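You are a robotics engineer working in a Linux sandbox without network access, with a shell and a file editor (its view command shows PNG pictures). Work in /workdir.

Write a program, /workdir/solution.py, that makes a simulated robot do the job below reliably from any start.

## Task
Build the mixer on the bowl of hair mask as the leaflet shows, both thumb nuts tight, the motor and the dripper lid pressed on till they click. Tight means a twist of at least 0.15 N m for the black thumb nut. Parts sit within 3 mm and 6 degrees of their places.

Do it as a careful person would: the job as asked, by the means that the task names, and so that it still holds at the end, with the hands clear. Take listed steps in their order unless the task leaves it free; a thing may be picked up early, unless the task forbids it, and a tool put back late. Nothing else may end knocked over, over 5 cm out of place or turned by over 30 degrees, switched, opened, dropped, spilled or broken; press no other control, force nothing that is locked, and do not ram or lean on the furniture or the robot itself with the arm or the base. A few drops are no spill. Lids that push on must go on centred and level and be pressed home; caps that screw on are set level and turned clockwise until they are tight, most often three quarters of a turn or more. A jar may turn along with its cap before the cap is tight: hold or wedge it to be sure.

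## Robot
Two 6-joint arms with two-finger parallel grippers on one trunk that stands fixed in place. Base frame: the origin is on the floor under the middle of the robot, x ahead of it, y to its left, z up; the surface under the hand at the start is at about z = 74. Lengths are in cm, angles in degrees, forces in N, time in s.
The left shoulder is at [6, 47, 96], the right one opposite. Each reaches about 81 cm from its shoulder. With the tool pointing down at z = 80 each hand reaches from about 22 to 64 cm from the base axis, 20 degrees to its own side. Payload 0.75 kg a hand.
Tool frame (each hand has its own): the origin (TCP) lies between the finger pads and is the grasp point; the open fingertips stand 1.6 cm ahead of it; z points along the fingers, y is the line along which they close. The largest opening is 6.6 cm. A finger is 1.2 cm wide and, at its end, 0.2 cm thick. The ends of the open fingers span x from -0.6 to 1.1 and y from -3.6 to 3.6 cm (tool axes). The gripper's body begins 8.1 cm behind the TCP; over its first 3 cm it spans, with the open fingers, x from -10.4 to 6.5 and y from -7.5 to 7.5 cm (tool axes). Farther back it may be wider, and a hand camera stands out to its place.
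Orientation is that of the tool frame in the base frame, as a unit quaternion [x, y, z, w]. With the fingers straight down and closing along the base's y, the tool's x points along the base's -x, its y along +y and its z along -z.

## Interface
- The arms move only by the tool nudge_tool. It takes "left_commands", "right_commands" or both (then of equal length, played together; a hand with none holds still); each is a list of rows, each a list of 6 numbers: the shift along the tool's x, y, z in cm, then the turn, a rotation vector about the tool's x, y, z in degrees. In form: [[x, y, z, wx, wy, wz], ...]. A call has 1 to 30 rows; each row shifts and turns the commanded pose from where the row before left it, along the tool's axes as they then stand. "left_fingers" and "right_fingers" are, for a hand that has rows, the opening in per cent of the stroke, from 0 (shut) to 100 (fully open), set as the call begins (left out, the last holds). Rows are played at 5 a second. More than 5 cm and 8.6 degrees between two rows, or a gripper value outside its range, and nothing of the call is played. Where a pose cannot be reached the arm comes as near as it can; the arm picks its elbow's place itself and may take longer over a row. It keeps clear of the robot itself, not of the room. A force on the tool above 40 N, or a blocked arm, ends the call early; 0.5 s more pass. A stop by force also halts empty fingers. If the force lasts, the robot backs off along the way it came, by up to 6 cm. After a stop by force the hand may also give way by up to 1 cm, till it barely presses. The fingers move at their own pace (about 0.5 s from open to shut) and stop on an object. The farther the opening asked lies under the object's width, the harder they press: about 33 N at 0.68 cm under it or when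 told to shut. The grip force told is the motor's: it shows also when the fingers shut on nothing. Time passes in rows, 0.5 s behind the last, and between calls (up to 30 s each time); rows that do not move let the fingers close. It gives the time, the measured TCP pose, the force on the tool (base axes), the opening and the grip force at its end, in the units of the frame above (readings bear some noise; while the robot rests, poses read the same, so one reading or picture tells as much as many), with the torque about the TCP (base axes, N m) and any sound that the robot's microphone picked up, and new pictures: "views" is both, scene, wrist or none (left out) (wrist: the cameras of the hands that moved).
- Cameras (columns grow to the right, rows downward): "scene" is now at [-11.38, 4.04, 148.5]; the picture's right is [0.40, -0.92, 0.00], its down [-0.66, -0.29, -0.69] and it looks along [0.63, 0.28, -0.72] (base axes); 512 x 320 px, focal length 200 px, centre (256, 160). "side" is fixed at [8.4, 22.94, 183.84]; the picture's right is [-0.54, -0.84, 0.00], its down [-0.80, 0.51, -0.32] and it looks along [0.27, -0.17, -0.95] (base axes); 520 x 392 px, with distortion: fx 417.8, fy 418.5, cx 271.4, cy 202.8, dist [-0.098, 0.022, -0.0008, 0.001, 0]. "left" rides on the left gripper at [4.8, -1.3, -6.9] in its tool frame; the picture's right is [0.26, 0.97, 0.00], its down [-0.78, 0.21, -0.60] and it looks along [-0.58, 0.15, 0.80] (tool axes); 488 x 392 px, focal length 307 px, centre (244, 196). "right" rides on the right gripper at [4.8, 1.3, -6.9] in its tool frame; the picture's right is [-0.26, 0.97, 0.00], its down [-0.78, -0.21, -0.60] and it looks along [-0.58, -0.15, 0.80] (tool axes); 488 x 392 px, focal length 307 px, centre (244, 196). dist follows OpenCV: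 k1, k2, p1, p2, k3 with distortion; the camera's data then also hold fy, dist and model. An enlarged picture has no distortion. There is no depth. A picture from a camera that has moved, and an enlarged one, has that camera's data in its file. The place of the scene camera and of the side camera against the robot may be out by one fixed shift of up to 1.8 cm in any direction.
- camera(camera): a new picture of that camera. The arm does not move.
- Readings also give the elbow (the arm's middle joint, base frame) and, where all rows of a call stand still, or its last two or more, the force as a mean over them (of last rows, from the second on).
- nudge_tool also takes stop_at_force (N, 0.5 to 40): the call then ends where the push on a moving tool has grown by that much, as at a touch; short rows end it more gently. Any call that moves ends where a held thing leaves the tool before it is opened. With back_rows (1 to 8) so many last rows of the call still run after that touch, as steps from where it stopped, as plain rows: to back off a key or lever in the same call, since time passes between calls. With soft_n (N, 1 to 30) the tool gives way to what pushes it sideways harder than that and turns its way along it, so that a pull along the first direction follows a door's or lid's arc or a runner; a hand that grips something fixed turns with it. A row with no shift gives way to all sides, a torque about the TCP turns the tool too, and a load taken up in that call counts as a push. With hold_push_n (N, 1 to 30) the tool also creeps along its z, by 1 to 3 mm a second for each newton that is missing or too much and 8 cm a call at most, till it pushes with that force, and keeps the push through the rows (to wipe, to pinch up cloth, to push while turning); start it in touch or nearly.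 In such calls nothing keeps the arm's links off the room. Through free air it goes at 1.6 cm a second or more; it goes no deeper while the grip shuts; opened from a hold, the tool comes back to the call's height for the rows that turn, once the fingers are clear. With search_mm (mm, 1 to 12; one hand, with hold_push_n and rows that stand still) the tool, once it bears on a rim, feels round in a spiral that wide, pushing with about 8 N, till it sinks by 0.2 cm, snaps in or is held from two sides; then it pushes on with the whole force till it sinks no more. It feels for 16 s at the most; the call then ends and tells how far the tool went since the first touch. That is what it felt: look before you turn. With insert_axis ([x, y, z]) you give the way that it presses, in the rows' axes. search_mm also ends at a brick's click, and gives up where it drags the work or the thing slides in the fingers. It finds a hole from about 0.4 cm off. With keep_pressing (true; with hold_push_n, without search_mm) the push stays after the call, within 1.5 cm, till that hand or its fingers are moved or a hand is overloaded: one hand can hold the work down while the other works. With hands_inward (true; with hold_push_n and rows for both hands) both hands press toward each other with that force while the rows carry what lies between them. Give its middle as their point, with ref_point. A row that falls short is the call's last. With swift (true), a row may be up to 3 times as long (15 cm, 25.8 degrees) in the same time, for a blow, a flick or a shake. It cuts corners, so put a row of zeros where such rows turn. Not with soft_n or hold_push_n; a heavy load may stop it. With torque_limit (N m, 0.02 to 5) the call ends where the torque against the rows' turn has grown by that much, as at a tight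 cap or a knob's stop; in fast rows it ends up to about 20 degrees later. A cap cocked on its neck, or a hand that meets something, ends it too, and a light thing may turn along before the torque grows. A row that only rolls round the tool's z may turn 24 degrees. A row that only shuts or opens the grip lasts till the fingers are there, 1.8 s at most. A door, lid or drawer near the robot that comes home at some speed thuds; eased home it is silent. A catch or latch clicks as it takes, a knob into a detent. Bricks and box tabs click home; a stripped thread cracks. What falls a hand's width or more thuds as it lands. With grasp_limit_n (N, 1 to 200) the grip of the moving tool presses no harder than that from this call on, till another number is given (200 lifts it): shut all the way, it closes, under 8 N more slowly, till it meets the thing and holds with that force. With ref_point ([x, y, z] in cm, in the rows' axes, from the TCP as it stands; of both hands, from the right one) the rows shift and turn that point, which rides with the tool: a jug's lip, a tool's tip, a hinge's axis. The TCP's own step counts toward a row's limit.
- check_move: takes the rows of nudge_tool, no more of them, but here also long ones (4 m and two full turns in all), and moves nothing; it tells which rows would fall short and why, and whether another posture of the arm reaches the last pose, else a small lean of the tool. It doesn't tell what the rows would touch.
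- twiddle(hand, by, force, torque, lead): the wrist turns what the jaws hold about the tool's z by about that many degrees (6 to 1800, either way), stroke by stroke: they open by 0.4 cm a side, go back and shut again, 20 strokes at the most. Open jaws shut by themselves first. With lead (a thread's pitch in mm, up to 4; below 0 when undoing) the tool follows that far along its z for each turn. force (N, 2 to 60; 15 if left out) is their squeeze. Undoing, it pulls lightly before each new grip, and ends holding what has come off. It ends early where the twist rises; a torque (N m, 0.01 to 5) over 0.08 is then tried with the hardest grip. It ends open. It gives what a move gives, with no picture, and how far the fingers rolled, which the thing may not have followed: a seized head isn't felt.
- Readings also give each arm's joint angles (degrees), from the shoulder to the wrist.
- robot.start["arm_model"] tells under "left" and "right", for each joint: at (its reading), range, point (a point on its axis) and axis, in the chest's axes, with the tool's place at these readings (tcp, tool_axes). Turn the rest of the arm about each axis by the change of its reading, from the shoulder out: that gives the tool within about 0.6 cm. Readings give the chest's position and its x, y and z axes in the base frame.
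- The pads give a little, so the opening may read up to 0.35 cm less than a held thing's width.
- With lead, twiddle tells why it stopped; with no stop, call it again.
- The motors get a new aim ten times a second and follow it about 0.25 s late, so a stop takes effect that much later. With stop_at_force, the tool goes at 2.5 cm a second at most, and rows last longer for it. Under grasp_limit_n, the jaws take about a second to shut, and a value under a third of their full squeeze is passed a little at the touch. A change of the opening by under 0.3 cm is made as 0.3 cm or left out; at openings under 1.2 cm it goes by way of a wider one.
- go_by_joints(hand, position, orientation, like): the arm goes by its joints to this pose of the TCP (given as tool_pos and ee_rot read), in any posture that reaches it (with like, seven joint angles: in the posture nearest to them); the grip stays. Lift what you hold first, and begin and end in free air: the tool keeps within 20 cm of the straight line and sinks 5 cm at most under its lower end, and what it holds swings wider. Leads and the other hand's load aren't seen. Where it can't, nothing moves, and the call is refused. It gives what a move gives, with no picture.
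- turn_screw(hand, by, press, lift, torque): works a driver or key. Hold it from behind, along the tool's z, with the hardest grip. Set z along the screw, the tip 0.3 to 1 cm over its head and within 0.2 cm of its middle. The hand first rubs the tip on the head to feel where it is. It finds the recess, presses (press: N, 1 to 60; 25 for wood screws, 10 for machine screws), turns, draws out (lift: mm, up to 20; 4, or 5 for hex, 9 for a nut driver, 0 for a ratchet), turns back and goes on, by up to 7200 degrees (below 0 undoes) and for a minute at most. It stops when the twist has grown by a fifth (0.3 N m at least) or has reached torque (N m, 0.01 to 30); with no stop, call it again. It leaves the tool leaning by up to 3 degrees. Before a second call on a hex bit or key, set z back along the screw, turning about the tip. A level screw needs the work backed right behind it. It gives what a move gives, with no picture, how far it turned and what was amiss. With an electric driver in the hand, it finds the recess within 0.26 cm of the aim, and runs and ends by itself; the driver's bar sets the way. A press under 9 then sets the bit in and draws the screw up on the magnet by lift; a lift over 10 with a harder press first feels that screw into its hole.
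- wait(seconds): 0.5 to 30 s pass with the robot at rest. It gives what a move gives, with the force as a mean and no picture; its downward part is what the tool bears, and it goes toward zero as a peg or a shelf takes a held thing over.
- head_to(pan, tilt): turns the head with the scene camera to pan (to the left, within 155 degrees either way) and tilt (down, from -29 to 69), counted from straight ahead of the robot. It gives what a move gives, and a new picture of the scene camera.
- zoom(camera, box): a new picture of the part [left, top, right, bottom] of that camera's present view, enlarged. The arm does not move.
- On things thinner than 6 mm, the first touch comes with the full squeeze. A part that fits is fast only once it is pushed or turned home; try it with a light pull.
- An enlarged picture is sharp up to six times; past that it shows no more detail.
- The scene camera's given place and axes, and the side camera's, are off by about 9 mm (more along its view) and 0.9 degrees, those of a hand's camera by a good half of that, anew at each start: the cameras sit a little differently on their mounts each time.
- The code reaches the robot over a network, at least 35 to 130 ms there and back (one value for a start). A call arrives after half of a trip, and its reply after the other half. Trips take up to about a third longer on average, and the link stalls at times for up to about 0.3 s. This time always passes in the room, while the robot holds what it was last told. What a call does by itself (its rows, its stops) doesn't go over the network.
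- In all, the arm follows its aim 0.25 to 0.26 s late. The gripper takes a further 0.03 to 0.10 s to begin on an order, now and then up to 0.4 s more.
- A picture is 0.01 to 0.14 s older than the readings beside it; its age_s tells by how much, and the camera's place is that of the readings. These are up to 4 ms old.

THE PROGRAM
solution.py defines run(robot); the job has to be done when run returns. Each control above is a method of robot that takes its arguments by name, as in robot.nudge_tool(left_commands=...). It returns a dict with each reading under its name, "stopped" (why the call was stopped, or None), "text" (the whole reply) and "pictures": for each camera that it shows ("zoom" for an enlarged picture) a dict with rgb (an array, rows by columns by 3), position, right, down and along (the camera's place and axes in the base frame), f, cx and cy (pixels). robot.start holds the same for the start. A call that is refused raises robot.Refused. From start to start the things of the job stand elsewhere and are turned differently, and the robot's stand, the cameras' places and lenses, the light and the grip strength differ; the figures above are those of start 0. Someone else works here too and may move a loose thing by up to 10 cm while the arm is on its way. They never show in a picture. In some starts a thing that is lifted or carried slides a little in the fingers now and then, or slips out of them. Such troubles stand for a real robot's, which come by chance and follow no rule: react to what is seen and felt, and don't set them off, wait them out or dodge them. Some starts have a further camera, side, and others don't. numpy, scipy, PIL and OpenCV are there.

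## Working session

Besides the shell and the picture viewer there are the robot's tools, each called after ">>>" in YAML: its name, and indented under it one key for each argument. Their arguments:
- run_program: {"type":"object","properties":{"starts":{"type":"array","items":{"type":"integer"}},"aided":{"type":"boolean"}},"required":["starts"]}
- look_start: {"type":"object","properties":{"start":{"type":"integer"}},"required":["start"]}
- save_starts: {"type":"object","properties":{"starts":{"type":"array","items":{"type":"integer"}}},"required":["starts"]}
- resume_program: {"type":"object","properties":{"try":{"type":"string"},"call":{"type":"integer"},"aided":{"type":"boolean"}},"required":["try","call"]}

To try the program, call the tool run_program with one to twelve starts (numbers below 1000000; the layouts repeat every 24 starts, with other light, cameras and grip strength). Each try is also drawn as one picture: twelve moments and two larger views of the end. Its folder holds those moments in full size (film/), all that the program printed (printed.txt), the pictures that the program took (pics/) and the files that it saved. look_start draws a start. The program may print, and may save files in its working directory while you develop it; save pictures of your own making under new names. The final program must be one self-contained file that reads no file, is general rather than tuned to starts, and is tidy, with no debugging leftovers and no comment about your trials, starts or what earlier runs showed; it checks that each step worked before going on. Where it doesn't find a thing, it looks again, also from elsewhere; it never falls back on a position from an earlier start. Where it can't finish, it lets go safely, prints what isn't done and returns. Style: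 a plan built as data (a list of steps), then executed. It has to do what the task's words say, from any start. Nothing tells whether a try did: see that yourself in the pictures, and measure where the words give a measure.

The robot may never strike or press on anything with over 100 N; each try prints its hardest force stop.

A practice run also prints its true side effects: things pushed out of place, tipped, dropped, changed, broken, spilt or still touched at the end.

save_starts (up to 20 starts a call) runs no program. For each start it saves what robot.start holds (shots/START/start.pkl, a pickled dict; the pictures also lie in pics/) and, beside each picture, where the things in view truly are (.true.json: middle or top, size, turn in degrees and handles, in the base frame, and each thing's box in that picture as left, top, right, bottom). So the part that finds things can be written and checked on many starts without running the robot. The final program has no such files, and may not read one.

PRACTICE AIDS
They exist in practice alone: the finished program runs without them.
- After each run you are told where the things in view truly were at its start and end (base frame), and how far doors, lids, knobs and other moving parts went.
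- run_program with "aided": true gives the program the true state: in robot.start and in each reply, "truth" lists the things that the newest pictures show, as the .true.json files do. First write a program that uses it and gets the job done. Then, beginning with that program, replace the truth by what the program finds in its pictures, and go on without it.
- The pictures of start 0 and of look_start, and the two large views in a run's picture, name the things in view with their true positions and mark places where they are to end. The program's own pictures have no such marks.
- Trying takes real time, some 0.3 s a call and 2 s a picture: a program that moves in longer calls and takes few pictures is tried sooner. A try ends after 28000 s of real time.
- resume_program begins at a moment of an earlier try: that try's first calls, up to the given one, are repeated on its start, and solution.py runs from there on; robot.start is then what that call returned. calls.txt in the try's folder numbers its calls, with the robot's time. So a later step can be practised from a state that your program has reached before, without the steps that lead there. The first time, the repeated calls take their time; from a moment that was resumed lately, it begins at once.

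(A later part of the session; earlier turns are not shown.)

```bash
cd /workdir && cat src/m_job.py src/g_grips.py
```

```text
# ---------------------------------------------------------------- the job


def stud_strain(bench, frame):
    """How awkward it is to turn the nuts, were the bowl at this frame."""
    tools = np.array([[frame @ shift(*xy, z) @ turn(1, 180) for z in (15, 19.5)] for xy in STUDS])
    return np.min([strain(arm.solve(tools) * (1, 1, 1, 1, 1, 0)).max(1) for arm in bench.arms], 0).max()


def draw_bowl_near(bench, step):
    """Where the hands can't get straight over the nuts, draws the bowl nearer by its rim."""
    bowl = bench.bowl
    for _ in range(3):
        if stud_strain(bench, bowl.frame) < 0.4:
            return
        bench.inspect(bench.left, bowl)
        others = [t.body for t in bench.things if t.root is not bowl]
        wall = np.array([(*xy, z, 0.3) for radius, z in ((6.1, 0.4), (6.5, 2.5), (7, 5), (7.5, 8.5)) for xy in ring(radius, 48)])
        options = []
        for way in (shift(x, y) for x in np.arange(-20, 0.1, 1.0) for y in np.arange(-10, 14.1, 1.0)):
            if (way @ bowl.frame)[0, 3] > 37 and stud_strain(bench, shift(0.7, -0.7) @ way @ bowl.frame) < 0.3:
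                sweep = np.array([shift(*share * way[:3, 3]) @ bowl.frame for share in (0.25, 0.5, 0.75, 1)])
                room = room_for(spread_balls(sweep, wall), others, 2.0).min()
                if room > 0.3:
                    options.append((length(way[:3, 3]) - 1.5 * room, way))
        if not options:
            raise Mishap("there is no room to draw the bowl nearer")
        way = min(options, key=lambda option: option[0])[1]
        side = turn(2, np.degrees(np.arctan2(way[1, 3], way[0, 3])) - yaw_of(bowl.frame)) @ shift(7.5, 0, 8.4)
        holds = inverse(np.array([side @ turn(1, 180 + lean) @ turn(2, np.array([90, -90])) for lean in (6, 13, 20)]))
        onward = reach_costs(bench, bench.left, bowl, holds, np.full(3, 1.2), way @ bowl.frame, 1.0)
        arm, hold, width = easiest(bench, bowl, Grips(holds, np.full(3, 1.2), np.array([0, 0.4, 1.0])), onward)
        reach_for(bench, arm, bowl, hold, width)
        arm.fingers(0)
        start = arm.frame
        arm.glide(way @ start, 0.12, free=False)
        bowl.local = shift(*(arm.frame - start)[:2, 3]) @ bowl.local
        bowl.loosen((0.5, 0.5, 0.01), (0.01, 0.01, 8))
        arm.relax()
        withdraw(arm, opening(width))
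        bench.inspect(arm, bowl, 2)
    if stud_strain(bench, bowl.frame) >= 0.4:
        raise Mishap("the bowl stays too far away")


def put_away(bench, arm):
    """Frees a hand. The drip pin would roll, so it goes back into its holder where that can be done."""
    thing, board = arm.load, bench.boards[0]
    if thing.kind is PIN:
        step = Step("drip pin put away", None, seats=(PIN_IN_HOLDER,), entry=5.6, slides=3.3)
        with suppress(Mishap):
            check_load(bench, arm)
            move, seat = Ways(bench, thing, step, board).next_move(arm)
            if move == "fit":
                with Descent(bench, arm, step, board, seat) as descent:
                    lay(descent)
                thing.attach(None, thing.frame, doubt(0.3, 2.0))
                return
    if arm.load:
        put_down(bench, arm)
    else:
        lose(bench, thing)


def hook_nearer(bench, thing):
    """Puts the drip pin into the hole of a part that no hand gets at, and slides the part to a better place."""
    pin, corners = bench.all(PIN)[0], carry(thing.frame, thing.kind.shape.hull)
    seat = inverse(thing.frame) @ shift(*thing.centre[:2], corners[:, 2].min() + 0.5)
    with bring(bench, pin, Step("hook", None, seats=(seat,), entry=np.ptp(corners[:, 2]) - 0.5, slant=70), thing) as descent:
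        arm = descent.arm
        way = slide_way(bench, arm, thing, descent.tool(0))
        descent.line_up()
        descent.feel_down()
        start = arm.frame
        arm.glide(way @ start, 0.15, free=False)
        thing.local = shift(*(arm.frame - start)[:2, 3]) @ thing.local
        thing.stir(0.3, 20.0)
    put_away(bench, arm)


def fetch_nearer(bench, thing):
    """Gets a part that no good grip reaches to where the hands have more choice."""
    holed = thing.kind in (NUT, BUSH, ORANGE, BLUE, CAP, DRIPPER) and abs(wrap(tilt_of(thing.frame), 180)) < 12
    try:
        grip = rough_grip(bench, thing)
    except Mishap:
        if not holed:
            raise
        grip = None
    if holed and (grip is None or len(thing.failed_grips) % 3 == 2):
        hook_nearer(bench, thing)
    else:
        lift_nearer(bench, thing, *grip)


def bring(bench, thing, step, base):
    """Takes a part from where it lies to the hand that can fit it. Gives the descent that is left to do."""
    if thing.missing:
        search(bench, thing)
    ways = None
    for _ in range(8):
        arm = next((arm for arm in bench.arms if arm.load), None)
        if arm is None:
            arm = bench.left if thing.centre[1] > 3 else bench.right
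            bench.park(arm.mate)
            if thing.parent is None:
                identify(bench, arm, thing)
            else:
                bench.inspect(arm, thing, 2)
            lift = max(thing.kind.lift, step.entry + 0.5 if thing.parent else 0)
            ways = Ways(bench, thing, step, base)
            grip = ways.first_grip(lift)
            if grip is None:
                fetch_nearer(bench, thing)
                continue
            arm, hold, width = grip
            pick(bench, arm, thing, hold, width, lift)
        ways = ways or Ways(bench, thing, step, base)
        move, target = ways.next_move(arm)
        if move == "fit":
            return Descent(bench, arm, step, base, target)
        {"stage": stage, "pass": hand_over}[move](bench, arm, target)
    raise Mishap(f"the {thing.kind.name} does not get to its place")


def mount(bench, step):
    """Fetches a part and puts it on its seat."""
    spare = [thing for thing in bench.all(step.kind) if thing not in bench.fitted.values()]
    thing = min(spare, key=lambda t: (t.parent is None, t.missing, t.tries, length(t.centre - bench.bowl.centre)))
    thing.tries += 1
    if not any(arm.load for arm in bench.arms):
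        bench.park(bench.right)
        bench.inspect(bench.left, bench.fitted[step.base])
    with bring(bench, thing, step, bench.fitted[step.base]) as descent:
        thing.seat = descent.seat
        step.finish(descent)
    check_seat(bench, descent.arm, thing, step.proud)
    bench.fitted[step.name] = thing
    if step.kind is LID and thing.seat[0, 0] < 0:
        bench.fitted["beater 1"], bench.fitted["beater 2"] = bench.fitted["beater 2"], bench.fitted["beater 1"]


@dataclass
class Step:
    name: str
    action: object
    base: str = "bowl"    # the fitted part that carries the new one, or that the step works on
    kind: Kind = None
    seats: tuple = ()     # the new part's frame in its base's; either one where there are two
    entry: float = 0.0    # how far above its seat it first may touch
    finish: object = lay
    proud: float = 0.0    # how far above its seat it may stay for now
    slant: float = 110    # the greatest angle between the hand and the part's axis
    guide: str = ""       # the shaft that it slides down on
    slides: float = 0.0   # from how far above its seat it slides home by itself
    tries: int = 8
    vital: bool = True    # the work can't go on without it


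PLAN = [
    Step("survey of the bench", survey, tries=3),
    Step("pins in the bowl", find_pins, tries=3),
    Step("bowl within reach", draw_bowl_near, tries=1, vital=False),
    *[Step(f"beater {n}", mount, "bowl", BEATER, (shift(*xy, 1.3),), entry=2.5) for n, xy in enumerate(SHAFTS, 1)],
    Step("bowl within reach, with the beaters out of its way", draw_bowl_near, tries=3, vital=False),
    Step("lid", mount, "bowl", LID, (shift(z=9.3), shift(z=9.3) @ turn(2, 180)), entry=3.8),
    *[Step(f"bush {n}", mount, "lid", BUSH, (shift(*xy, -0.49),), entry=3.0, guide=f"beater {n}")
      for n, xy in enumerate(SHAFTS, 1)],
    *[Step(f"orange gear {n}", mount, "lid", ORANGE, (shift(*xy, 0.91),), entry=1.6, guide=f"beater {n}")
      for n, xy in enumerate(SHAFTS, 1)],
    Step("blue gear", mount, "lid", BLUE, (shift(*DRIVE, 0.9),), entry=2.4),
    Step("cover", mount, "lid", COVER, (shift(),), entry=4.2, proud=0.1),
    Step("thumb nut 1", mount, "lid", NUT, (shift(*STUDS[0], 3.26),), entry=0.9, finish=start_nut, proud=THREAD, slant=5),
    Step("thumb nut 1 tight", tighten_nut, "thumb nut 1", tries=4),
    Step("thumb nut 2", mount, "lid", NUT, (shift(*STUDS[1], 3.26),), entry=0.9, finish=start_nut, proud=THREAD, slant=5),
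    Step("thumb nut 2 tight", tighten_nut, "thumb nut 2", tries=4),
    Step("thumb nut 1 still tight", tighten_nut, "thumb nut 1", tries=3, vital=False),
    Step("lid square on the bowl", square_lid, "cover", tries=2, vital=False),
    Step("motor", mount, "cover", MOTOR, (shift(*DRIVE, 3.26),), entry=1.6, finish=snap_on, proud=0.2, slant=50),
    Step("motor clicked", press_home, "motor", tries=2, vital=False),
    Step("dripper", mount, "lid", DRIPPER, (shift(*SPOUT, -1.2),), entry=1.2),
    Step("dripper lid", mount, "dripper", CAP, (shift(z=5.7),), entry=0.5, finish=snap_on, proud=0.2, slant=50),
    Step("dripper lid clicked", press_home, "dripper lid", tries=2, vital=False),
    Step("drip pin", mount, "dripper lid", PIN, (shift(z=1.5 - 5.52),), entry=5.6, slant=95, slides=3.3),
    Step("lid still square", square_lid, "motor", tries=2, vital=False),
]


def take_back(bench, thing):
    """Counts a part as not fitted any more."""
    for name in [name for name, fitted in bench.fitted.items() if fitted is thing is not bench.bowl]:
        del bench.fitted[name]
        bench.done.discard(name)


def lose(bench, thing):
    """Gives a thing up as missing, unless fitted parts ride on it that would hide it. A clicked lid goes with its dripper."""
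    capped = [cap for cap in bench.all(CAP) if cap.clicked and cap in bench.fitted.values()]
    thing = thing.parent if thing in capped else thing
    if all(t.parent is not thing or t.kind is BEATER or t in capped for t in bench.fitted.values()):
        for rider in bench.things:
            if rider.parent is thing and rider not in bench.fitted.values():
                lose(bench, rider)
        fall = 0.0 if thing.root is bench.bowl else carry(thing.frame, thing.kind.shape.hull)[:, 2].min() - TABLE_Z
        thing.false_places.append(thing.centre[:2])
        thing.attach(None, shift(z=-fall) @ thing.frame, doubt(1.0, 10.0))
        thing.missing = True
        take_back(bench, thing)


def reseat(bench):
    """Takes the mixer's parts that seem well off their seats to be on them after all. Tells whether there were any."""
    astray = [part for part in bench.kin(bench.bowl)
              if length(difference(part.local, part.seat)[:3]) > 0.8 or tilt_of(part.local) > 7]
    for part in astray:
        part.attach(part.parent, part.seat, doubt(0.1, 2.0))
    return bool(astray)


def back_off(bench, arm):
    """Takes a hand out of a tight place, upward or backward."""
    for _ in range(2):
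        ways = np.array([arm.joints, arm.raised(arm.joints, 4), arm.solve(arm.frame @ shift(z=-4))])
        halves = bench.clearance(arm, (ways + arm.joints) / 2, limit=1.5)
        room = np.where(np.isfinite(strain(ways)), bench.clearance(arm, ways, limit=1.5) + halves, -np.inf)
        if room.argmax():
            arm.follow([ways[room.argmax()]], 0.3, free=False)


def recover(bench, mishap, start_anew):
    """Gets the hands clear after a mishap, and finds again what was lost."""
    for arm in sorted(bench.arms, key=lambda arm: bool(arm.load)):
        thing = arm.load
        if thing:
            arm.fingers(0)
            if arm.gap < 0.2:
                let_go(arm, opening(arm.width))
                lose(bench, thing)
        back_off(bench, arm)
    for arm in bench.arms:
        if arm.load and start_anew:
            with suppress(Mishap):
                put_away(bench, arm)
    lost = mishap.thing if isinstance(mishap, Lost) and mishap.thing.parent not in bench.arms else None
    if lost and lost.root is not bench.bowl:
        lose(bench, lost)
    if lost or start_anew or any(thing.missing for thing in bench.things):
        view = overlook(bench)
        if not follow_bowl(bench, view) and lost and not lost.missing and not reseat(bench):
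            lose(bench, lost)
        review(bench, bench.head, view)
    if bench.bowl.missing:
        search(bench, bench.bowl)


def execute(bench, plan):
    """Works through the plan, always at the first step that isn't done. Gives the names of the steps that failed."""
    setbacks, passed_over = Counter(), []
    while todo := [step for step in plan if step.name not in bench.done and step.name not in passed_over]:
        step = todo[0]
        try:
            for arm in bench.arms:
                if arm.load and arm.load.kind is not step.kind:
                    put_away(bench, arm)
            step.action(bench, step)
            bench.done.add(step.name)
        except (*TROUBLES, bench.robot.Refused) as mishap:
            print(f"{step.name}: {mishap}")
            setbacks[step.name] += 1
            with suppress(*TROUBLES, bench.robot.Refused):
                recover(bench, mishap, setbacks[step.name] % 3 == 0)
            if setbacks[step.name] >= step.tries:
                if step.vital:
                    break
                passed_over.append(step.name)
        for dripper in bench.all(DRIPPER):
            if tilt_of(dripper.local) > 7:
                take_back(bench, dripper)
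    return [step.name for step in plan if step.name not in bench.done]


def run(robot):
    bench = Bench(robot)
    undone = execute(bench, PLAN)
    for arm in bench.arms:
        with suppress(*TROUBLES, robot.Refused):
            if arm.load:
                put_away(bench, arm)
            bench.park(arm)
    print("Not done: " + ", ".join(undone) if undone else "The mixer is built.")
# ---------------------------------------------------------------- ways to hold a part

SPINS = turn(2, np.arange(0, 360, 15))
LEEWAY = 0.5   # between each open finger and the part
AJAR = 0.7     # how far the fingers open where two hands meet


def spread_balls(frames, balls):
    """The balls as each of the frames carries them."""
    middles = balls[:, :3] @ np.swapaxes(frames[..., :3, :3], -1, -2) + frames[..., None, :3, 3]
    return np.concatenate([middles, np.broadcast_to(balls[:, 3:], middles.shape[:-1] + (1,))], -1)


def lowest(balls):
    return (balls[..., 2] - balls[..., 3]).min(-1)


@cache
def filling_of(kind):
    """Balls that fill a part, for keeping it clear of things while it is carried."""
    shape, size = kind.shape, max(kind.shape.radius / 6, 0.5)
    grid = np.array(list(product(*[fill(c - h, c + h, 0.7 * size) for c, h in zip(shape.centre, shape.half)])))
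    inside = grid[shape.distance(grid) < 0.5 * size]
    return np.c_[inside, np.full(len(inside), 0.7 * size)]


@cache
def skin_of(kind):
    """Points all over the surface of a part."""
    shape = kind.shape
    points = shape.centre + (shape.half + 0.03) * np.random.default_rng(0).uniform(-1, 1, (150000, 3))
    return points[np.abs(shape.distance(points)) < 0.03][:2500]


def room_for(balls, bodies, limit=1.0):
    """For each set of balls, its least distance from the bodies, up to a limit."""
    flat = balls.reshape(-1, 4)
    gap = np.full(len(flat), limit)
    if len(flat):
        low, high = flat[:, :3].min(0) - 6, flat[:, :3].max(0) + 6
        for shape, frame in bodies:
            centre = carry(frame, shape.centre)
            if (centre + shape.radius > low).all() and (centre - shape.radius < high).all():
                local = carry(inverse(frame), flat[:, :3])
                near = (np.abs(local - shape.centre) - shape.half).max(1) < flat[:, 3] + limit
                if near.any():
                    gap[near] = np.minimum(gap[near], shape.distance(local[near]) - flat[near, 3])
    return gap.reshape(balls.shape[:-1]).min(-1)


def opening(width):
    return round(min(width + 2 * LEEWAY, STROKE), 1)


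def between_pads(points, margin=0.0):
    """Which points, in the tool's frame, lie between the pads and so far within their edges."""
    x, back = points[..., 0], TIP - points[..., 2]
    return (back > 0.05 + margin) & (back < 1.8 - margin) & (x > margin - 0.12 - 0.36 * back) & (x < 0.8 - margin + 0.2 * back)


def bite(holds, handle, low, high):
    """How long a piece of a band lies between the pads."""
    axis = np.array([(*handle, height, 0) for height in np.linspace(low, high, 60)])
    return (high - low) * between_pads(spread_balls(holds, axis)).mean(-1)


@dataclass
class Grips:
    """All ways to hold a kind of part: holds[k, s] is the part's frame in the tool's, for grip k at spin s."""

    holds: np.ndarray
    width: np.ndarray
    cost: np.ndarray


def holds_on(kind, band, pitch, spin):
    """A few good holds on one band of a part at one pitch, each with the length that it grasps."""
    radius, low, high = band
    long = high - low > 2.5
    heights = np.linspace(low + 0.8, high - 0.8, 3) if long else np.linspace(low + 0.2, high - 0.2, 5)
    across = 0.0 if kind is NUT and pitch == 0 else 0.3
    holds = np.array([shift(across, 0, depth) @ turn(1, 180 + pitch) @ spin @ shift(-kind.handle[0], -kind.handle[1], -height)
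                      for height in heights for depth in ((0.7,) if long or kind.keyed else (0.7, 0.9, 1.1, 1.3))])
    grasped, body = bite(holds, kind.handle, low, high), [(kind.shape, shift())]
    shut = spread_balls(inverse(holds), hand_balls(round(2 * radius + 0.4, 1)))
    wide = spread_balls(inverse(holds)[:, None] @ [shift(), shift(z=-1.5)], hand_balls(opening(2 * radius)))
    good = (grasped > 0.42) & (room_for(shut, body) > 0.15) & (room_for(wide, body).min(1) > 0.15)
    holds, grasped = holds[good], grasped[good]
    if long or not good.any():
        return zip(holds, grasped)
    tips = (inverse(holds) @ (0.35, 0, TIP, 1))[:, 2]
    shallow, enough = tips * np.cos(np.radians(pitch)), 0.83 if kind.slender else 0.6
    best = [merit.argmax() for merit in (grasped + 0.01 * shallow, np.minimum(grasped, enough) + 0.1 * shallow, tips, -tips)]
    best = list(set(best[:1 if kind.keyed else 4 if 45 < abs(pitch) < 135 else 2] + [shallow.argmax()] * (not kind.keyed)))
    return zip(holds[best], grasped[best])


@cache
def grips_of(kind):
    found = []
    pitches, spins = (range(-60, 61, 15), SPINS) if kind.keyed else (range(-165, 181, 15), SPINS[:1])
    for band, pitch, spin in product(kind.bands, pitches, spins):
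        for hold, grasped in holds_on(kind, band, pitch, spin):
            lever = carry(hold, kind.shape.centre) - PAD
            cost = grasped ** (-5 if kind.slender else -1) + kind.bands.index(band)
            cost += kind.heft * length(lever) + 0.15 * abs(lever[0]) * kind.keyed
            found.append(([hold] if kind.keyed else hold @ SPINS, 2 * band[0], cost))
    return Grips(*map(np.array, zip(*found)))


def room_to_pass(grips, hold, width, stride):
    """For each grip and every so many of its spins, how well a second hand clears the one that has the part."""
    tools = hold @ inverse(grips.holds[:, ::stride])
    room = np.where(tools[..., 2, 2] < 0.05, 0.8, 0)
    for other, (mine, theirs) in product(np.unique(grips.width), ((0, 0), (0, AJAR), (AJAR, 0))):
        free = (room > 0.1) & (grips.width == other)[:, None]
        balls = spread_balls(tools[free], hand_balls(round(other + theirs, 1)))
        room[free] = np.minimum(room[free], room_for(balls, [(hand_shape(round(width + mine, 1)), shift())], 0.8))
    return room


def pinch_cost(room, least=0.1):
    return np.where(room > least, 0.3 / np.maximum(room, least), np.inf)


@cache
def passes_of(kind):
    """The cost of passing a part from each grip to each other grip."""
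    grips = grips_of(kind)
    if kind.keyed:
        return np.full((len(grips.width),) * 2, np.inf)
    return np.array([pinch_cost(room_to_pass(grips, holds[0], width, 6).max(1), 0.2)
                     for holds, width in zip(grips.holds, grips.width)])
```

```bash
cd /workdir && cat src/f_arm.py src/h_table.py
```

```text
# ---------------------------------------------------------------- an arm

LOWEST = np.array([-100.0, -60.0, 20.0, -168.0, 12.0, -168.0])
HIGHEST = np.array([150.0, 69.6, 150.0, 168.0, 123.0, 168.0])
FRICTION = np.array([0.135, 0.2, 0.15, 0.15, 0.16, 0.135])   # degrees by which each joint trails its aim
BINDING = np.array([0, 0.53, 0.53, 0, 0, 0])                 # and so much more for each degree that it sags
SAG = np.array([[0, 0.0097, 0, 0, 0, 0],                     # degrees to the centimetre of lever: of the elbow,
                [0, 0.0097, 0.0075, 0, 0, 0],                # the wrist
                [0, 0.0097, 0.0075, 0.044, 0.02, 0]])        # and the hand
STIFFNESS = np.array([43.0, 265.0, 227.0, 10.4, 37.0, 10.4])   # N m to the radian
FLANGE = shift(20) @ turn(1, 90)
UPPER_ARM = np.hypot(6, 30)
REACH = 58.0   # from the shoulder to the wrist, with the elbow not quite straight
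STILL = [0.0] * 6


def linkage(mirror, joints):
    """Frames of the six joints and of the tool, for one posture or a stack of them."""
    q = np.moveaxis(joints, -1, 0)
    waist = shift(6, -47 * mirror, 96) @ turn(2, mirror * q[0])
    shoulder = waist @ turn(1, q[1])
    elbow = shoulder @ shift(6, 0, 30) @ turn(1, q[2] - 90)
    forearm = elbow @ shift(30) @ turn(0, mirror * q[3])
    wrist = forearm @ turn(1, q[4])
    roll = wrist @ turn(0, mirror * q[5])
    return waist, shoulder, elbow, forearm, wrist, roll, roll @ FLANGE


def postures(mirror, tools):
    """Joint angles that give the tool frames. Where a frame is too far, the elbow comes out straight."""
    x, y, z = np.moveaxis(tools[..., :3, 3] - 20 * tools[..., :3, 2] - (6, -47 * mirror, 96), -1, 0)
    heading, span = np.degrees(np.arctan2(y, x)), np.sqrt(x * x + y * y + z * z)
    lift = np.degrees(np.arccos(np.clip((UPPER_ARM ** 2 + span ** 2 - 900) / (2 * UPPER_ARM * span), -1, 1)))
    fold = np.degrees(np.arccos(np.clip((UPPER_ARM ** 2 + 900 - span ** 2) / (60 * UPPER_ARM), -1, 1)))
    kink = np.degrees(np.arctan2(6, 30))
    shoulder, elbow = np.degrees(np.arctan2(np.hypot(x, y), z)) - lift - kink, 180 - fold + kink
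    rest = turn(1, 90 - shoulder - elbow) @ turn(2, -heading) @ tools @ turn(1, -90)
    forearm, roll = np.arctan2(rest[..., 1, 0], -rest[..., 2, 0]), np.arctan2(rest[..., 0, 1], rest[..., 0, 2])
    wrist = np.arccos(np.clip(rest[..., 0, 0], -1, 1))
    return np.stack([mirror * heading, shoulder, elbow, *np.degrees([mirror * forearm, wrist, mirror * roll])], -1)


def strain(joints):
    """How awkward each posture is; infinite beyond the joints' ranges or with the wrist at the trunk."""
    waist, shoulder, elbow = np.radians(np.moveaxis(joints[..., :3], -1, 0))
    wrist_x = 6 + np.cos(waist) * (6 * np.cos(shoulder) + 30 * np.sin(shoulder) + 30 * np.sin(shoulder + elbow))
    room = np.minimum(joints - LOWEST, HIGHEST - joints) / (20, 10, 25, 25, 22, 25)
    room = np.concatenate([room, (wrist_x[..., None] - 22.5) / 5], -1)
    cost = 2 * (np.maximum(1 - room, 0) ** 2).sum(-1) + (joints[..., 3] / 120) ** 2 + (joints[..., 5] / 400) ** 2
    return np.where(room.min(-1) > 0, cost, np.inf)


def overhang(joints):
    """How far the hand stands out to the side of the forearm, from 0 to 1. The more it does, the less true the readings are."""
    return abs(np.sin(np.radians(joints[3])) * np.sin(np.radians(joints[4]))) ** 3


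def camera_frame(picture):
    u, _, v = np.linalg.svd(np.array([picture["right"], picture["down"], picture["along"]], float).T)
    return make_frame(u @ v, picture["position"])


class Arm(Node):
    """An arm as the node of its true tool frame: its six unknowns are the errors of its joints' readings."""

    def __init__(self, robot, belief, side):
        self.robot, self.side, self.mirror = robot, side, 1 if side == "right" else -1
        self.belief, self.slot, self.errors = belief, belief.enrol(self), np.zeros(6)
        belief.reset(self, np.diag([1.0, 1.2, 1.2, 2.5, 2.0, 3.0]) ** 2)
        self.foot = shift(6, -47 * self.mirror, 96)
        self.parent = Node(belief, None, self.foot, doubt(0.2, 0.2))
        self.note(robot.start)
        self.aim, self.droop, self.load = self.joints.copy(), np.zeros(6), None
        self.adrift, self.heard, self.mate = True, "", None
        self.lens = inverse(linkage(self.mirror, self.joints)[-1]) @ camera_frame(robot.start["pictures"][side])
        self.camera = Node(belief, self, self.lens, doubt(0.4, 0.45))

    # where it is

    def note(self, reply):
        tool = make_frame(Rotation.from_quat(reply[self.side + "_ee_rot"]).as_matrix(), reply[self.side + "_tool_pos"])
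        self.joints, self.gap = postures(self.mirror, tool), float(reply[self.side + "_finger_gap"])
        self.reply = reply

    def note_picture(self, picture):
        self.joints = postures(self.mirror, camera_frame(picture) @ inverse(self.lens))

    def correct(self, change):
        self.errors = self.errors + change

    def links(self, joints):
        stand = self.parent.local @ inverse(self.foot)
        return [stand @ frame for frame in linkage(self.mirror, joints + self.errors)]

    def tool_at(self, joints):
        return self.links(joints)[-1]

    def solve(self, tools):
        return postures(self.mirror, self.foot @ inverse(self.parent.local) @ tools) - self.errors

    @property
    def frame(self):
        return self.tool_at(self.joints)

    @property
    def body(self):
        return hand_shape(round(self.gap, 1)), self.frame

    def hinges(self, joints):
        """The axes of the joints, and a point on each."""
        links = np.array(self.links(joints)[:6])
        sense = np.where([1, 0, 0, 1, 0, 1], self.mirror, 1)
        return links[np.arange(6), :3, [2, 1, 1, 0, 1, 0]] * sense[:, None], links[:, :3, 3]

    def own_motion(self, pivot):
        axes, points = self.hinges(self.joints)
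        return np.vstack([np.radians(cross(axes, pivot - points)).T, axes.T])

    def limb_balls(self, joints):
        """Balls along the upper arm and the forearm."""
        _, shoulder, elbow, wrist = (frame[..., None, :3, 3] for frame in self.links(joints)[:4])
        share = np.linspace(0, 1, 7)[:, None]
        middles = np.concatenate([shoulder + share * (elbow - shoulder), elbow + share * (wrist - elbow)], -2)
        return np.concatenate([middles, np.full(middles.shape[:-1] + (1,), 4.5)], -1)

    def raised(self, joints, height):
        """The posture with the tool so much higher, drawn in as far as the reach asks."""
        tool = shift(z=height) @ self.tool_at(joints)
        wrist = carry(tool, (0, 0, -20)) - self.foot[:3, 3]
        spare = np.sqrt(max(REACH ** 2 - wrist[2] ** 2, 1)) / length(wrist[:2])
        return self.solve(shift(*wrist[:2] * min(spare - 1, 0)) @ tool) if height else joints

    # how it moves

    def call(self, control, **arguments):
        reply = getattr(self.robot, control)(**arguments)
        self.heard += "".join(line for line in reply["text"].splitlines() if line.startswith("heard"))
        self.note(reply)
        self.mate.note(reply)
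        return reply

    def lead(self, joints, way=0.0):
        """The aim that brings the arm to rest in a posture, against its weight and the friction of joints that turn some way."""
        axes, points = self.hinges(joints)
        masses = np.array([points[2], points[4], carry(self.tool_at(joints), (0, 0, -10))])
        sag = (SAG * cross(axes, masses[:, None] - points)[..., 2]).sum(0)
        return joints + self.droop + sag + way * (FRICTION + BINDING * np.abs(sag))

    def rows(self, aims, pace):
        """Rows that lead the commanded pose through the aims, joint by joint in step."""
        corners = np.vstack([self.aim, aims])
        fine = np.vstack([np.linspace(a, b, 20, endpoint=False) for a, b in zip(corners, corners[1:])] + [corners[-1]])
        tools = linkage(self.mirror, fine)[-1]
        steps = inverse(tools[:-1]) @ tools[1:]
        effort = np.maximum.reduce([np.linalg.norm(steps[:, :3, 3], axis=1) / 3.5,
                                    np.linalg.norm(vector_of(steps[:, :3, :3]), axis=1) / 6.5,
                                    np.abs(np.diff(fine, axis=0)).max(1) / 12]) / pace
        done = np.r_[0, np.cumsum(effort + 1e-9)]
        share = np.linspace(0, 1, int(np.ceil(1.25 * done[-1])) + 1)[1:]
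        marks = (share - 0.25 * np.sin(2 * np.pi * share) / (2 * np.pi)) * done[-1]
        stops = np.array([np.interp(marks, done, column) for column in fine.T]).T
        tools = linkage(self.mirror, np.vstack([self.aim, stops]))[-1]
        steps = inverse(tools[:-1]) @ tools[1:]
        return np.c_[steps[:, :3, 3], vector_of(steps[:, :3, :3])].tolist()

    def play(self, rows, gap=None, **options):
        """Sends rows. Returns why they were cut short, if they were."""
        if gap is not None:
            options[self.side + "_fingers"] = float(np.clip(100 * gap / STROKE, 0, 100))
        for first in range(0, len(rows), 30):
            self.call("nudge_tool", **{self.side + "_commands": rows[first:first + 30]}, **options)
            if self.reply["stopped"]:
                return self.reply["stopped"]
        return None

    def send(self, aims, pace=1.0, rest=0, **options):
        stopped = self.play(self.rows(aims, pace) + [STILL] * rest, **options)
        self.aim = self.joints if stopped else np.array(aims[-1])
        self.adrift = self.adrift or bool(stopped)
        return stopped

    def follow(self, path, pace=1.0, rest=1, free=True, **options):
        """Goes through postures, with each joint's aim set ahead. In free air it learns what droop is left."""
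        start = at = self.joints
        aims, way = [np.clip(self.aim, self.lead(at, -1.0), self.lead(at, 1.0))], np.zeros(6)
        for joints in path:
            moving = np.abs(joints - at) > 0.04
            way = np.where(moving, np.sign(joints - at), way)
            if len(aims) == 1:
                aims.append(np.where(moving, self.lead(at, 0.8 * way), aims[0]))
            aims.append(np.where(moving, self.lead(joints, way), aims[-1]))
            at = np.where(moving, joints, at)
        stopped = self.send(aims[1:], pace, rest, **options)
        if not stopped and np.abs(at - self.joints).max() > 8:
            self.adrift, stopped = True, "fell short"
        if free and not stopped:
            miss = np.clip(at - self.joints, -0.6, 0.6)
            self.droop += np.where(np.abs(self.joints - start) > 0.1, 0.3, 0.25) * np.abs(way) * miss
        return stopped

    def line(self, goal):
        """Postures along the straight way from where the tool is to a goal frame."""
        start = self.frame
        way = difference(goal, start)
        count = int(max(length(way[:3]), length(way[3:]) / 5)) + 1
        return self.solve(np.array([nudged(start, way * k / count) for k in range(1, count + 1)]))

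    def glide(self, goal, pace=0.5, **options):
        return self.follow(self.line(goal), pace, **options)

    def settle(self, goal, point=(0, 0, 0), within=0.05, tries=3):
        """Corrects the pose until a point of the tool is over its place."""
        droop = self.droop.copy()
        for attempt in range(tries):
            miss = difference(goal, self.frame, point)
            if length(miss[:2]) < within and abs(miss[2]) < 3 * within and length(miss[3:]) < 16 * within:
                break
            self.glide(goal)
            if length(difference(goal, self.frame, point)[:3]) > (1.2 if attempt else 2.0):
                self.droop = droop
                self.relax()
                raise Mishap(f"the {self.side} hand is held up")

    def press(self, goal, way, force, point):
        """Aims at a goal, and so far beyond it that a blocked tool pushes along way with the force (N)."""
        joints = self.solve(goal)
        onward = self.solve(shift(*way) @ goal) - joints
        torque = np.degrees(self.own_motion(carry(self.frame, point))[:3].T) @ way * force / 100
        aim = self.lead(joints, np.sign(onward) * (np.abs(onward) > 0.1)) + np.degrees(torque / STIFFNESS)
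        return self.send([aim], 0.25, 1)

    def roll(self, degrees, step=24.0, **options):
        """Turns the hand about its own axis, clockwise for positive degrees."""
        count = int(np.ceil(abs(degrees) / step))
        stopped = self.play([[0, 0, 0, 0, 0, degrees / count]] * count, **options)
        self.aim = self.joints if stopped else self.aim + np.r_[0, 0, 0, 0, 0, self.mirror * degrees]
        self.adrift = self.adrift or bool(stopped)
        return stopped

    @property
    def rolled(self):
        return self.mirror * self.joints[5]

    def relax(self):
        return self.send([self.lead(self.joints)], 0.5)

    def anchor(self):
        """After a stop the commanded pose is not known exactly: sets it anew. For free air only."""
        if self.adrift:
            tool = linkage(self.mirror, self.joints)[-1]
            self.aim, self.adrift = self.joints, False
            with suppress(self.robot.Refused):
                self.call("go_by_joints", hand=self.side, like=np.insert(self.joints, 2, 0).tolist(),
                          position=tool[:3, 3].tolist(), orientation=Rotation.from_matrix(tool[:3, :3]).as_quat().tolist())

    @property
    def push(self):
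        """The upward force on the tool."""
        return self.reply[self.side + "_force"][2]

    @property
    def twist(self):
        """The torque against a clockwise turn of a hand that points down."""
        return self.reply[self.side + "_ft_torque"][2]

    def fingers(self, gap, **options):
        return self.play([STILL] * 3, gap, **options)


# ---------------------------------------------------------------- the bench: what stands where, and looking at it

PICTURE = np.array([488.0, 392.0])
WRIST_FOCUS = 306.6
PARKED = {"left": (-20, -15, 100, 0, 85), "right": (-5, -15, 100, 0, 85)}
SAFE_Z = 87.0   # above all loose parts, wherever they may have got to
STIRS = ((0.05, 1.0), (0.3, 4.0), (1.0, 12.0), (2.2, 28.0))
TABLE = (Shape(box((20, 130), (-120, 130), (60, TABLE_Z))), shift())


class Bench:
    def __init__(self, robot):
        self.robot, self.belief = robot, Belief()
        self.left, self.right = self.arms = [Arm(robot, self.belief, side) for side in ("left", "right")]
        self.left.mate, self.right.mate = self.right, self.left
        picture = robot.head_to(pan=12, tilt=50)["pictures"]["scene"]
        self.head = Node(self.belief, None, camera_frame(picture), doubt((1.3, 1.3, 1.5), 0.9))
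        self.things = [Thing(self.belief, kind) for kind in STOCK]
        self.boards, self.bowl = self.all(*BOARDS), self.all(BOWL)[0]
        self.fitted, self.done, self.clutter, self.dragged = {"bowl": self.bowl}, set(), [], False

    def all(self, *kinds):
        return [thing for thing in self.things if thing.kind in kinds]

    def bodies(self, *without):
        """Everything that a hand must keep clear of, but for what the hands carry."""
        return [t.body for t in self.things if t not in without and t.root.parent not in self.arms] + [TABLE] + self.clutter

    def kin(self, thing):
        return [t for t in self.things if t is not thing and t.root is thing.root]

    def screens(self, thing):
        return [arm.body for arm in self.arms] + [t.screen for t in self.things if t is not thing and not t.missing]

    def over_board(self, points):
        """How far within a board's edge each point lies; negative beside the boards."""
        inside = [PLANK.hull.max(0)[:2] - np.abs(carry(inverse(board.frame), points)[:, :2]) for board in self.boards]
        return np.max(np.min(inside, -1), 0)

    # looking

    def overview(self):
        """One large picture of the bench, pieced together from enlarged ones of the scene camera."""
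        wide = View(self.robot.camera(camera="scene")["pictures"]["scene"], self.head.frame)
        self.clutter = clutter_in(wide)
        corners = np.clip(wide.project(list(product((23, 78), (-44, 74), (TABLE_Z, 84)))), 0, wide.size)
        tile = np.array([16, 10]) * round(wide.f / 36)
        counts = np.minimum(np.ceil(np.ptp(corners, axis=0) / tile).astype(int), wide.size // tile)
        first = np.clip((corners.min(0) + corners.max(0) - counts * tile) / 2, 0, wide.size - counts * tile).astype(int)

        def enlarged(corner):
            picture = self.robot.zoom(camera="scene", box=np.r_[corner, corner + tile].tolist())["pictures"]["zoom"]
            rgb, (x, y) = np.asarray(picture["rgb"]), corner
            wanted, given = (cv2.GaussianBlur(part.astype(np.float32) + 4, (0, 0), 5) for part in (
                wide.rgb[y:y + tile[1], x:x + tile[0]], cv2.resize(rgb, tile.tolist(), interpolation=cv2.INTER_AREA)))
            return dict(picture, rgb=np.clip(rgb * cv2.resize(wanted / given, rgb.shape[1::-1]), 0, 255).astype(np.uint8))

        tiles = [[enlarged(first + tile * (i, j)) for i in range(counts[0])] for j in range(counts[1])]
        return View(dict(tiles[0][0], rgb=np.vstack([np.hstack([t["rgb"] for t in row]) for row in tiles])), self.head.frame)

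    def snap(self, arm, things=(), most=5.0):
        """A picture from the hand's camera, enlarged so far that the things still fit in."""
        middle, half = PICTURE / 2, PICTURE / 2
        if things:
            pixels = []
            for thing in things:
                local = carry(inverse(arm.camera.frame) @ thing.frame, thing.kind.shape.hull)
                most = min(most, max(thing.kind.finest * local[:, 2].mean() / WRIST_FOCUS, 1))
                unsure = self.unsureness(arm.camera, thing, thing.centre)[1]
                margin = 6 + 2.5 * np.sqrt(np.trace(unsure[:3, :3]) / 2) * WRIST_FOCUS / max(local[:, 2].min(), 4)
                flat = local[:, :2] / np.maximum(local[:, 2:], 1) * WRIST_FOCUS + PICTURE / 2
                pixels += [flat.min(0) - margin, flat.max(0) + margin]
            low, high = np.clip([np.min(pixels, 0), np.max(pixels, 0)], 0, PICTURE)
            half = PICTURE / 2 * np.clip(((high - low) / PICTURE).max(), 1 / most, 1)
            middle = np.clip((low + high) / 2, half, PICTURE - half)
        picture = self.robot.zoom(camera=arm.side, box=np.r_[middle - half, middle + half].tolist())["pictures"]["zoom"]
        arm.note_picture(picture)
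        return View(picture, arm.camera.frame)

    def unsureness(self, camera, node, pivot, across=np.inf):
        """How a node moves against a camera with the belief's figures, and the covariance of that.

        The fewer pixels the node spans, the less its size in the picture tells about its distance."""
        slopes = node.motion(pivot) - camera.motion(pivot)
        ray = pivot - camera.frame[:3, 3]
        jitter = doubt((0.015, 0.015, (0.004 + 1.2 / across) * length(ray)), 0.15, rotation_of(turn_between(UP, ray)))
        return slopes, slopes @ self.belief.cov @ slopes.T + jitter

    def match(self, view, kind, frame, unsure):
        """The best fit of a part's edges within its uncertainty."""
        shape, firm = kind.shape, np.linalg.inv(unsure)
        axis, scale = frame[:3, 2], view.scale(carry(frame, shape.centre))
        sideways = np.sqrt(np.linalg.eigvalsh(view.frame[:3, :2].T @ unsure[:3, :3] @ view.frame[:3, :2])[-1])
        spin = np.sqrt(axis @ unsure[3:, 3:] @ axis)
        lean = np.sqrt(max(np.trace(unsure[3:, 3:]) - spin ** 2, 0) / 2)
        pace = min(kind.period / 3, 40 / shape.half[0]) if kind.period else 360
        count = int(min(2.5 * spin, kind.period / 2) / pace + 0.4)
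        starts = [frame @ turn(2, k * pace) for k in range(-count, count + 1)]
        if lean > 8:
            leans = np.vstack([np.zeros((1, 2))] + [ring(15 * k, 6 * k) for k in range(1, int(lean / 7.5) + 1)])
            starts = [nudged(start, np.r_[0, 0, 0, frame[:3, :2] @ way], carry(frame, shape.centre))
                      for start in starts for way in leans]
        ray = carry(frame, shape.centre) - view.eye
        deep, swell = np.sqrt(unit(ray) @ unsure[:3, :3] @ unit(ray)), 6 * length(ray) / (shape.radius * scale)
        count = int(min(2.5 * deep / swell, 3))
        starts = [shift(*unit(ray) * k * max(swell, 0.8 * deep)) @ start for start in starts for k in range(-count, count + 1)]
        if 2.5 * sideways * scale > 8 or len(starts) > 5:
            stride = 2 if sideways * scale < 30 else 4
            starts = [found for _, found in sorted((view.slide(shape, start, 3 * sideways * scale, stride) for start in starts),
                                                   key=lambda slid: -slid[0])[:3]] + [frame]
        warp = np.radians(min(lean, 6)) + 0.01 * np.sqrt(np.trace(unsure[:3, :3]))
        loose = scale * (min(sideways, 0.1) + warp * shape.radius)
        reaches = (20, 14, 8, 5, 3, 2) if loose > 10 else (12, 8, 4, 2) if loose > 4 else (7, 4, 2)
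        fits = [fit_edges(view, shape, start, firm, reaches, frame) for start in starts]
        if loose > 4:
            fits.append(fit_edges(view, shape, frame, firm, (6, 4, 2)))
        expected = view.outline(shape, frame)[3].sum()
        for fit in fits:
            fit.score *= min(fit.seen / (0.7 * expected + 1), 1)
        away = [difference(fit.frame, frame, shape.centre) for fit in fits]
        return max(zip(fits, away), key=lambda pair: pair[0].score - 0.004 * pair[1] @ firm @ pair[1])[0]

    def measure(self, camera, view, thing, least=0.33):
        """Finds a thing in a picture and takes that into the belief.

        Gives the score of the match, 0 if the thing isn't there, and None where too little of it can be seen."""
        view.frame, view.screens = camera.frame, self.screens(thing)
        scale = view.scale(thing.centre)
        slopes, unsure = self.unsureness(camera, thing, thing.centre, 2 * thing.kind.shape.radius * scale)
        enough = 12 + min(0.6 * scale * np.sqrt(np.trace(unsure[:3, :3])), 30)
        if thing.missing or view.outline(*thing.body)[3].sum() < enough:
            return None
        fit = self.match(view, thing.kind, thing.frame, unsure)
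        step = difference(fit.frame, thing.frame, thing.kind.shape.centre)
        surprise = step @ np.linalg.solve(unsure, step)
        if fit.score - 0.003 * max(surprise - 12, 0) < least or surprise > 60 or fit.seen < 0.9 * enough:
            return 0 if fit.seen > 60 else None
        self.belief.absorb(slopes, unsure, step, fit.spread)
        return fit.score - 0.002 * surprise

    def measure_fingers(self, arm, view):
        """The fingers in a picture tell how the camera sits on the hand."""
        shape, view.frame, view.screens = fingertips(round(arm.gap, 2)), arm.camera.frame, []
        slopes, unsure = self.unsureness(arm.camera, arm, carry(arm.frame, shape.centre))
        fit = self.match(view, Kind("fingers", shape), arm.frame, unsure)
        if fit.score > 0.52:
            self.belief.absorb(slopes, unsure, difference(fit.frame, arm.frame, shape.centre), fit.spread)

    def find(self, camera, view, thing):
        """Measures a thing that may have moved, a little or else a good deal. The farther, the better it has to match."""
        thing.stir(*STIRS[0])
        outcomes = [(0, self.belief.state())]
        for level, stir in enumerate(STIRS):
            with self.belief.trial():
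                if level:
                    thing.stir(*stir)
                score = self.measure(camera, view, thing, 0.21 + 0.055 * level)
                if score and thing.out_of_pads:
                    score = 0
                if score is None and len(outcomes) == 1:
                    return None
                if score:
                    outcomes.append((score - 0.055 * level, self.belief.state()))
            if score and score > 0.42:
                break
        score, state = max(outcomes, key=lambda outcome: outcome[0])
        self.belief.go_back(state)
        return score

    def look(self, arm, thing, kin=(), most=5.0):
        """Takes a picture of a thing and gives what find gives. Its kin are measured too, and may vouch for it."""
        view = self.snap(arm, [thing], most)
        found, vouched = self.find(arm.camera, view, thing), []
        for other in kin:
            if found is None and other.kind is COVER:   # it hides the lid, and stands in for it
                found = None if self.find(arm.camera, view, other) != 0 else 0
            else:
                vouched.append(self.measure(arm.camera, view, other))
        return found or (None if any(vouched) else found)

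    # moving about

    def swept(self, arm, postures, gap):
        """For each posture, balls that fill the arm, its hand and its load."""
        balls = hand_balls(round(max(arm.gap, gap or 0), 1))
        if arm.load:
            balls = np.vstack([balls, spread_balls(arm.load.local, filling_of(arm.load.kind))])
        return np.concatenate([spread_balls(arm.tool_at(postures), balls), arm.limb_balls(postures)], -2)

    def clearance(self, arm, postures, gap=None, limit=3.0, without=()):
        """For each posture, how far the arm, its hand and its load stay from everything."""
        balls = self.swept(arm, postures, gap)
        others = [arm.mate.body] + ([arm.mate.load.body] if arm.mate.load else [])
        limbs = arm.mate.limb_balls(arm.mate.joints)
        large = balls[..., balls.reshape(-1, balls.shape[-2], 4)[0, :, 3] > 2, None, :]
        apart = (np.linalg.norm(large[..., :3] - limbs[:, :3], axis=-1) - large[..., 3] - limbs[:, 3]).min((-1, -2))
        return np.minimum(room_for(balls, self.bodies(*without) + others, limit), apart)

    def route(self, arm, goal, gap=None):
        """Postures to pass on the way to a goal posture, and by how much that way falls short of a safe distance."""
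        options = []
        for first, last in sorted(product((0, 6, 12, 20, 28), repeat=2), key=sum):
            corners = np.array([arm.joints, arm.raised(arm.joints, first), arm.raised(goal, last), goal])
            if np.isfinite(strain(corners[1:3][[first > 0, last > 0]])).all():
                counts = [int(np.abs(b - a) @ (0.5, 0.5, 0.4, 0.15, 0.2, 0.08)) + 1 for a, b in zip(corners, corners[1:])]
                way = np.vstack([np.linspace(a, b, n, endpoint=False) for a, b, n in zip(corners, corners[1:], counts)] + [goal])
                room, tips = self.clearance(arm, way, gap), arm.tool_at(way)[:, :3, 3]
                ends = [room[k] + 0.25 * np.linalg.norm(tips - tips[k], axis=1) - 0.2 for k in (0, -1)]
                low = lowest(self.swept(arm, way, gap))
                floors = [low[k] + np.linalg.norm((tips - tips[k])[:, :2], axis=1) - 4 for k in (0, -1)]
                dip = min(0.1 * (np.minimum(np.minimum(*floors), SAFE_Z - 1) - low).max(), 0.5)
                options.append((max((np.minimum(np.minimum(*ends), 2.5) - room).max(), dip), corners[1:]))
                if options[-1][0] <= 0:
                    break
        short, corners = min(options, key=lambda option: option[0])
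        return corners, short

    def travel(self, arm, goal, gap=None):
        """Takes the arm to a posture by a free way, slowly where that is narrow."""
        arm.anchor()
        corners, short = self.route(arm, goal, gap)
        if short > 2.1:
            raise Mishap(f"no free way for the {arm.side} arm")
        arm.parent.loosen(0.35 * abs(overhang(goal) - overhang(arm.joints)), 0)
        if arm.follow(corners, 1.2 if short < 0.8 else 0.5, 2, gap=gap):
            raise Mishap(f"the {arm.side} arm was stopped on its way")

    def park(self, arm):
        goal = np.r_[PARKED[arm.side], np.clip(arm.joints[5], -90, 90)]
        if np.abs(arm.joints - goal)[:3].max() > 5:
            self.travel(arm, goal)

    def vantages(self, arm, point, distance, elevation=90):
        """Postures from which the hand's camera sees a point from about an elevation, the easiest first."""
        tools = np.array([turn(2, heading) @ turn(1, 180 + tilt) @ turn(2, roll - heading) for tilt in (0, 15, 30, 45, 60)
                          for heading in range(0, 360, 45 if tilt else 360) for roll in range(0, 360, 30)])
        sight = carry(arm.lens, distance * unit(np.array([0, -0.25, 1])))
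        tools[:, :3, 3] = point - tools[:, :3, :3] @ sight
        back = unit((tools @ arm.lens)[:, :3, 3] - point)
        low = np.maximum(SAFE_Z - lowest(spread_balls(tools, hand_balls(STROKE))), 0)
        tools[:, :3, 3] += back * (low / np.maximum(back[:, 2], 0.3))[:, None]
        postures = arm.solve(tools)
        cost = strain(postures) + low / 20 + np.abs(postures - arm.joints)[:, 3:].max(1) / 400
        cost += (360 / elevation * (np.sin(np.radians(elevation)) - back[:, 2])) ** 2 / 4
        order = np.argsort(cost)[:min(np.isfinite(cost).sum(), 120)]
        return postures[order][self.clearance(arm, postures[order], STROKE, 4.0) > 3.5]

    def tour(self, arm, point, distance, count, elevation=90):
        """Takes the hand's camera to see a point, each time from another side."""
        options = self.vantages(arm, point, distance, elevation)
        sights = unit((arm.tool_at(options) @ arm.lens)[:, :3, 3] - point)
        cost = np.linspace(0, 90 / elevation, len(options))
        for _ in range(min(count, len(options))):
            best = cost.argmin()
            self.travel(arm, options[best], STROKE)
            yield
            cost += 3 * np.maximum(1 - np.linalg.norm(sights - sights[best], axis=1) / 0.6, 0)
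            cost += np.abs(options - options[best]).max(1) / 150

    def inspect(self, arm, thing, views=1, least=0.0):
        """Measures a thing and its kin from above, and from other sides if need be."""
        seen = 0
        for _ in self.tour(arm, thing.centre, 15 + thing.kind.shape.radius, views + 2):
            seen += (self.look(arm, thing, self.kin(thing), 4.0 if seen else 2.0) or 0) > least
            if seen == views:
                break
        if not seen:
            raise Lost(thing)
```

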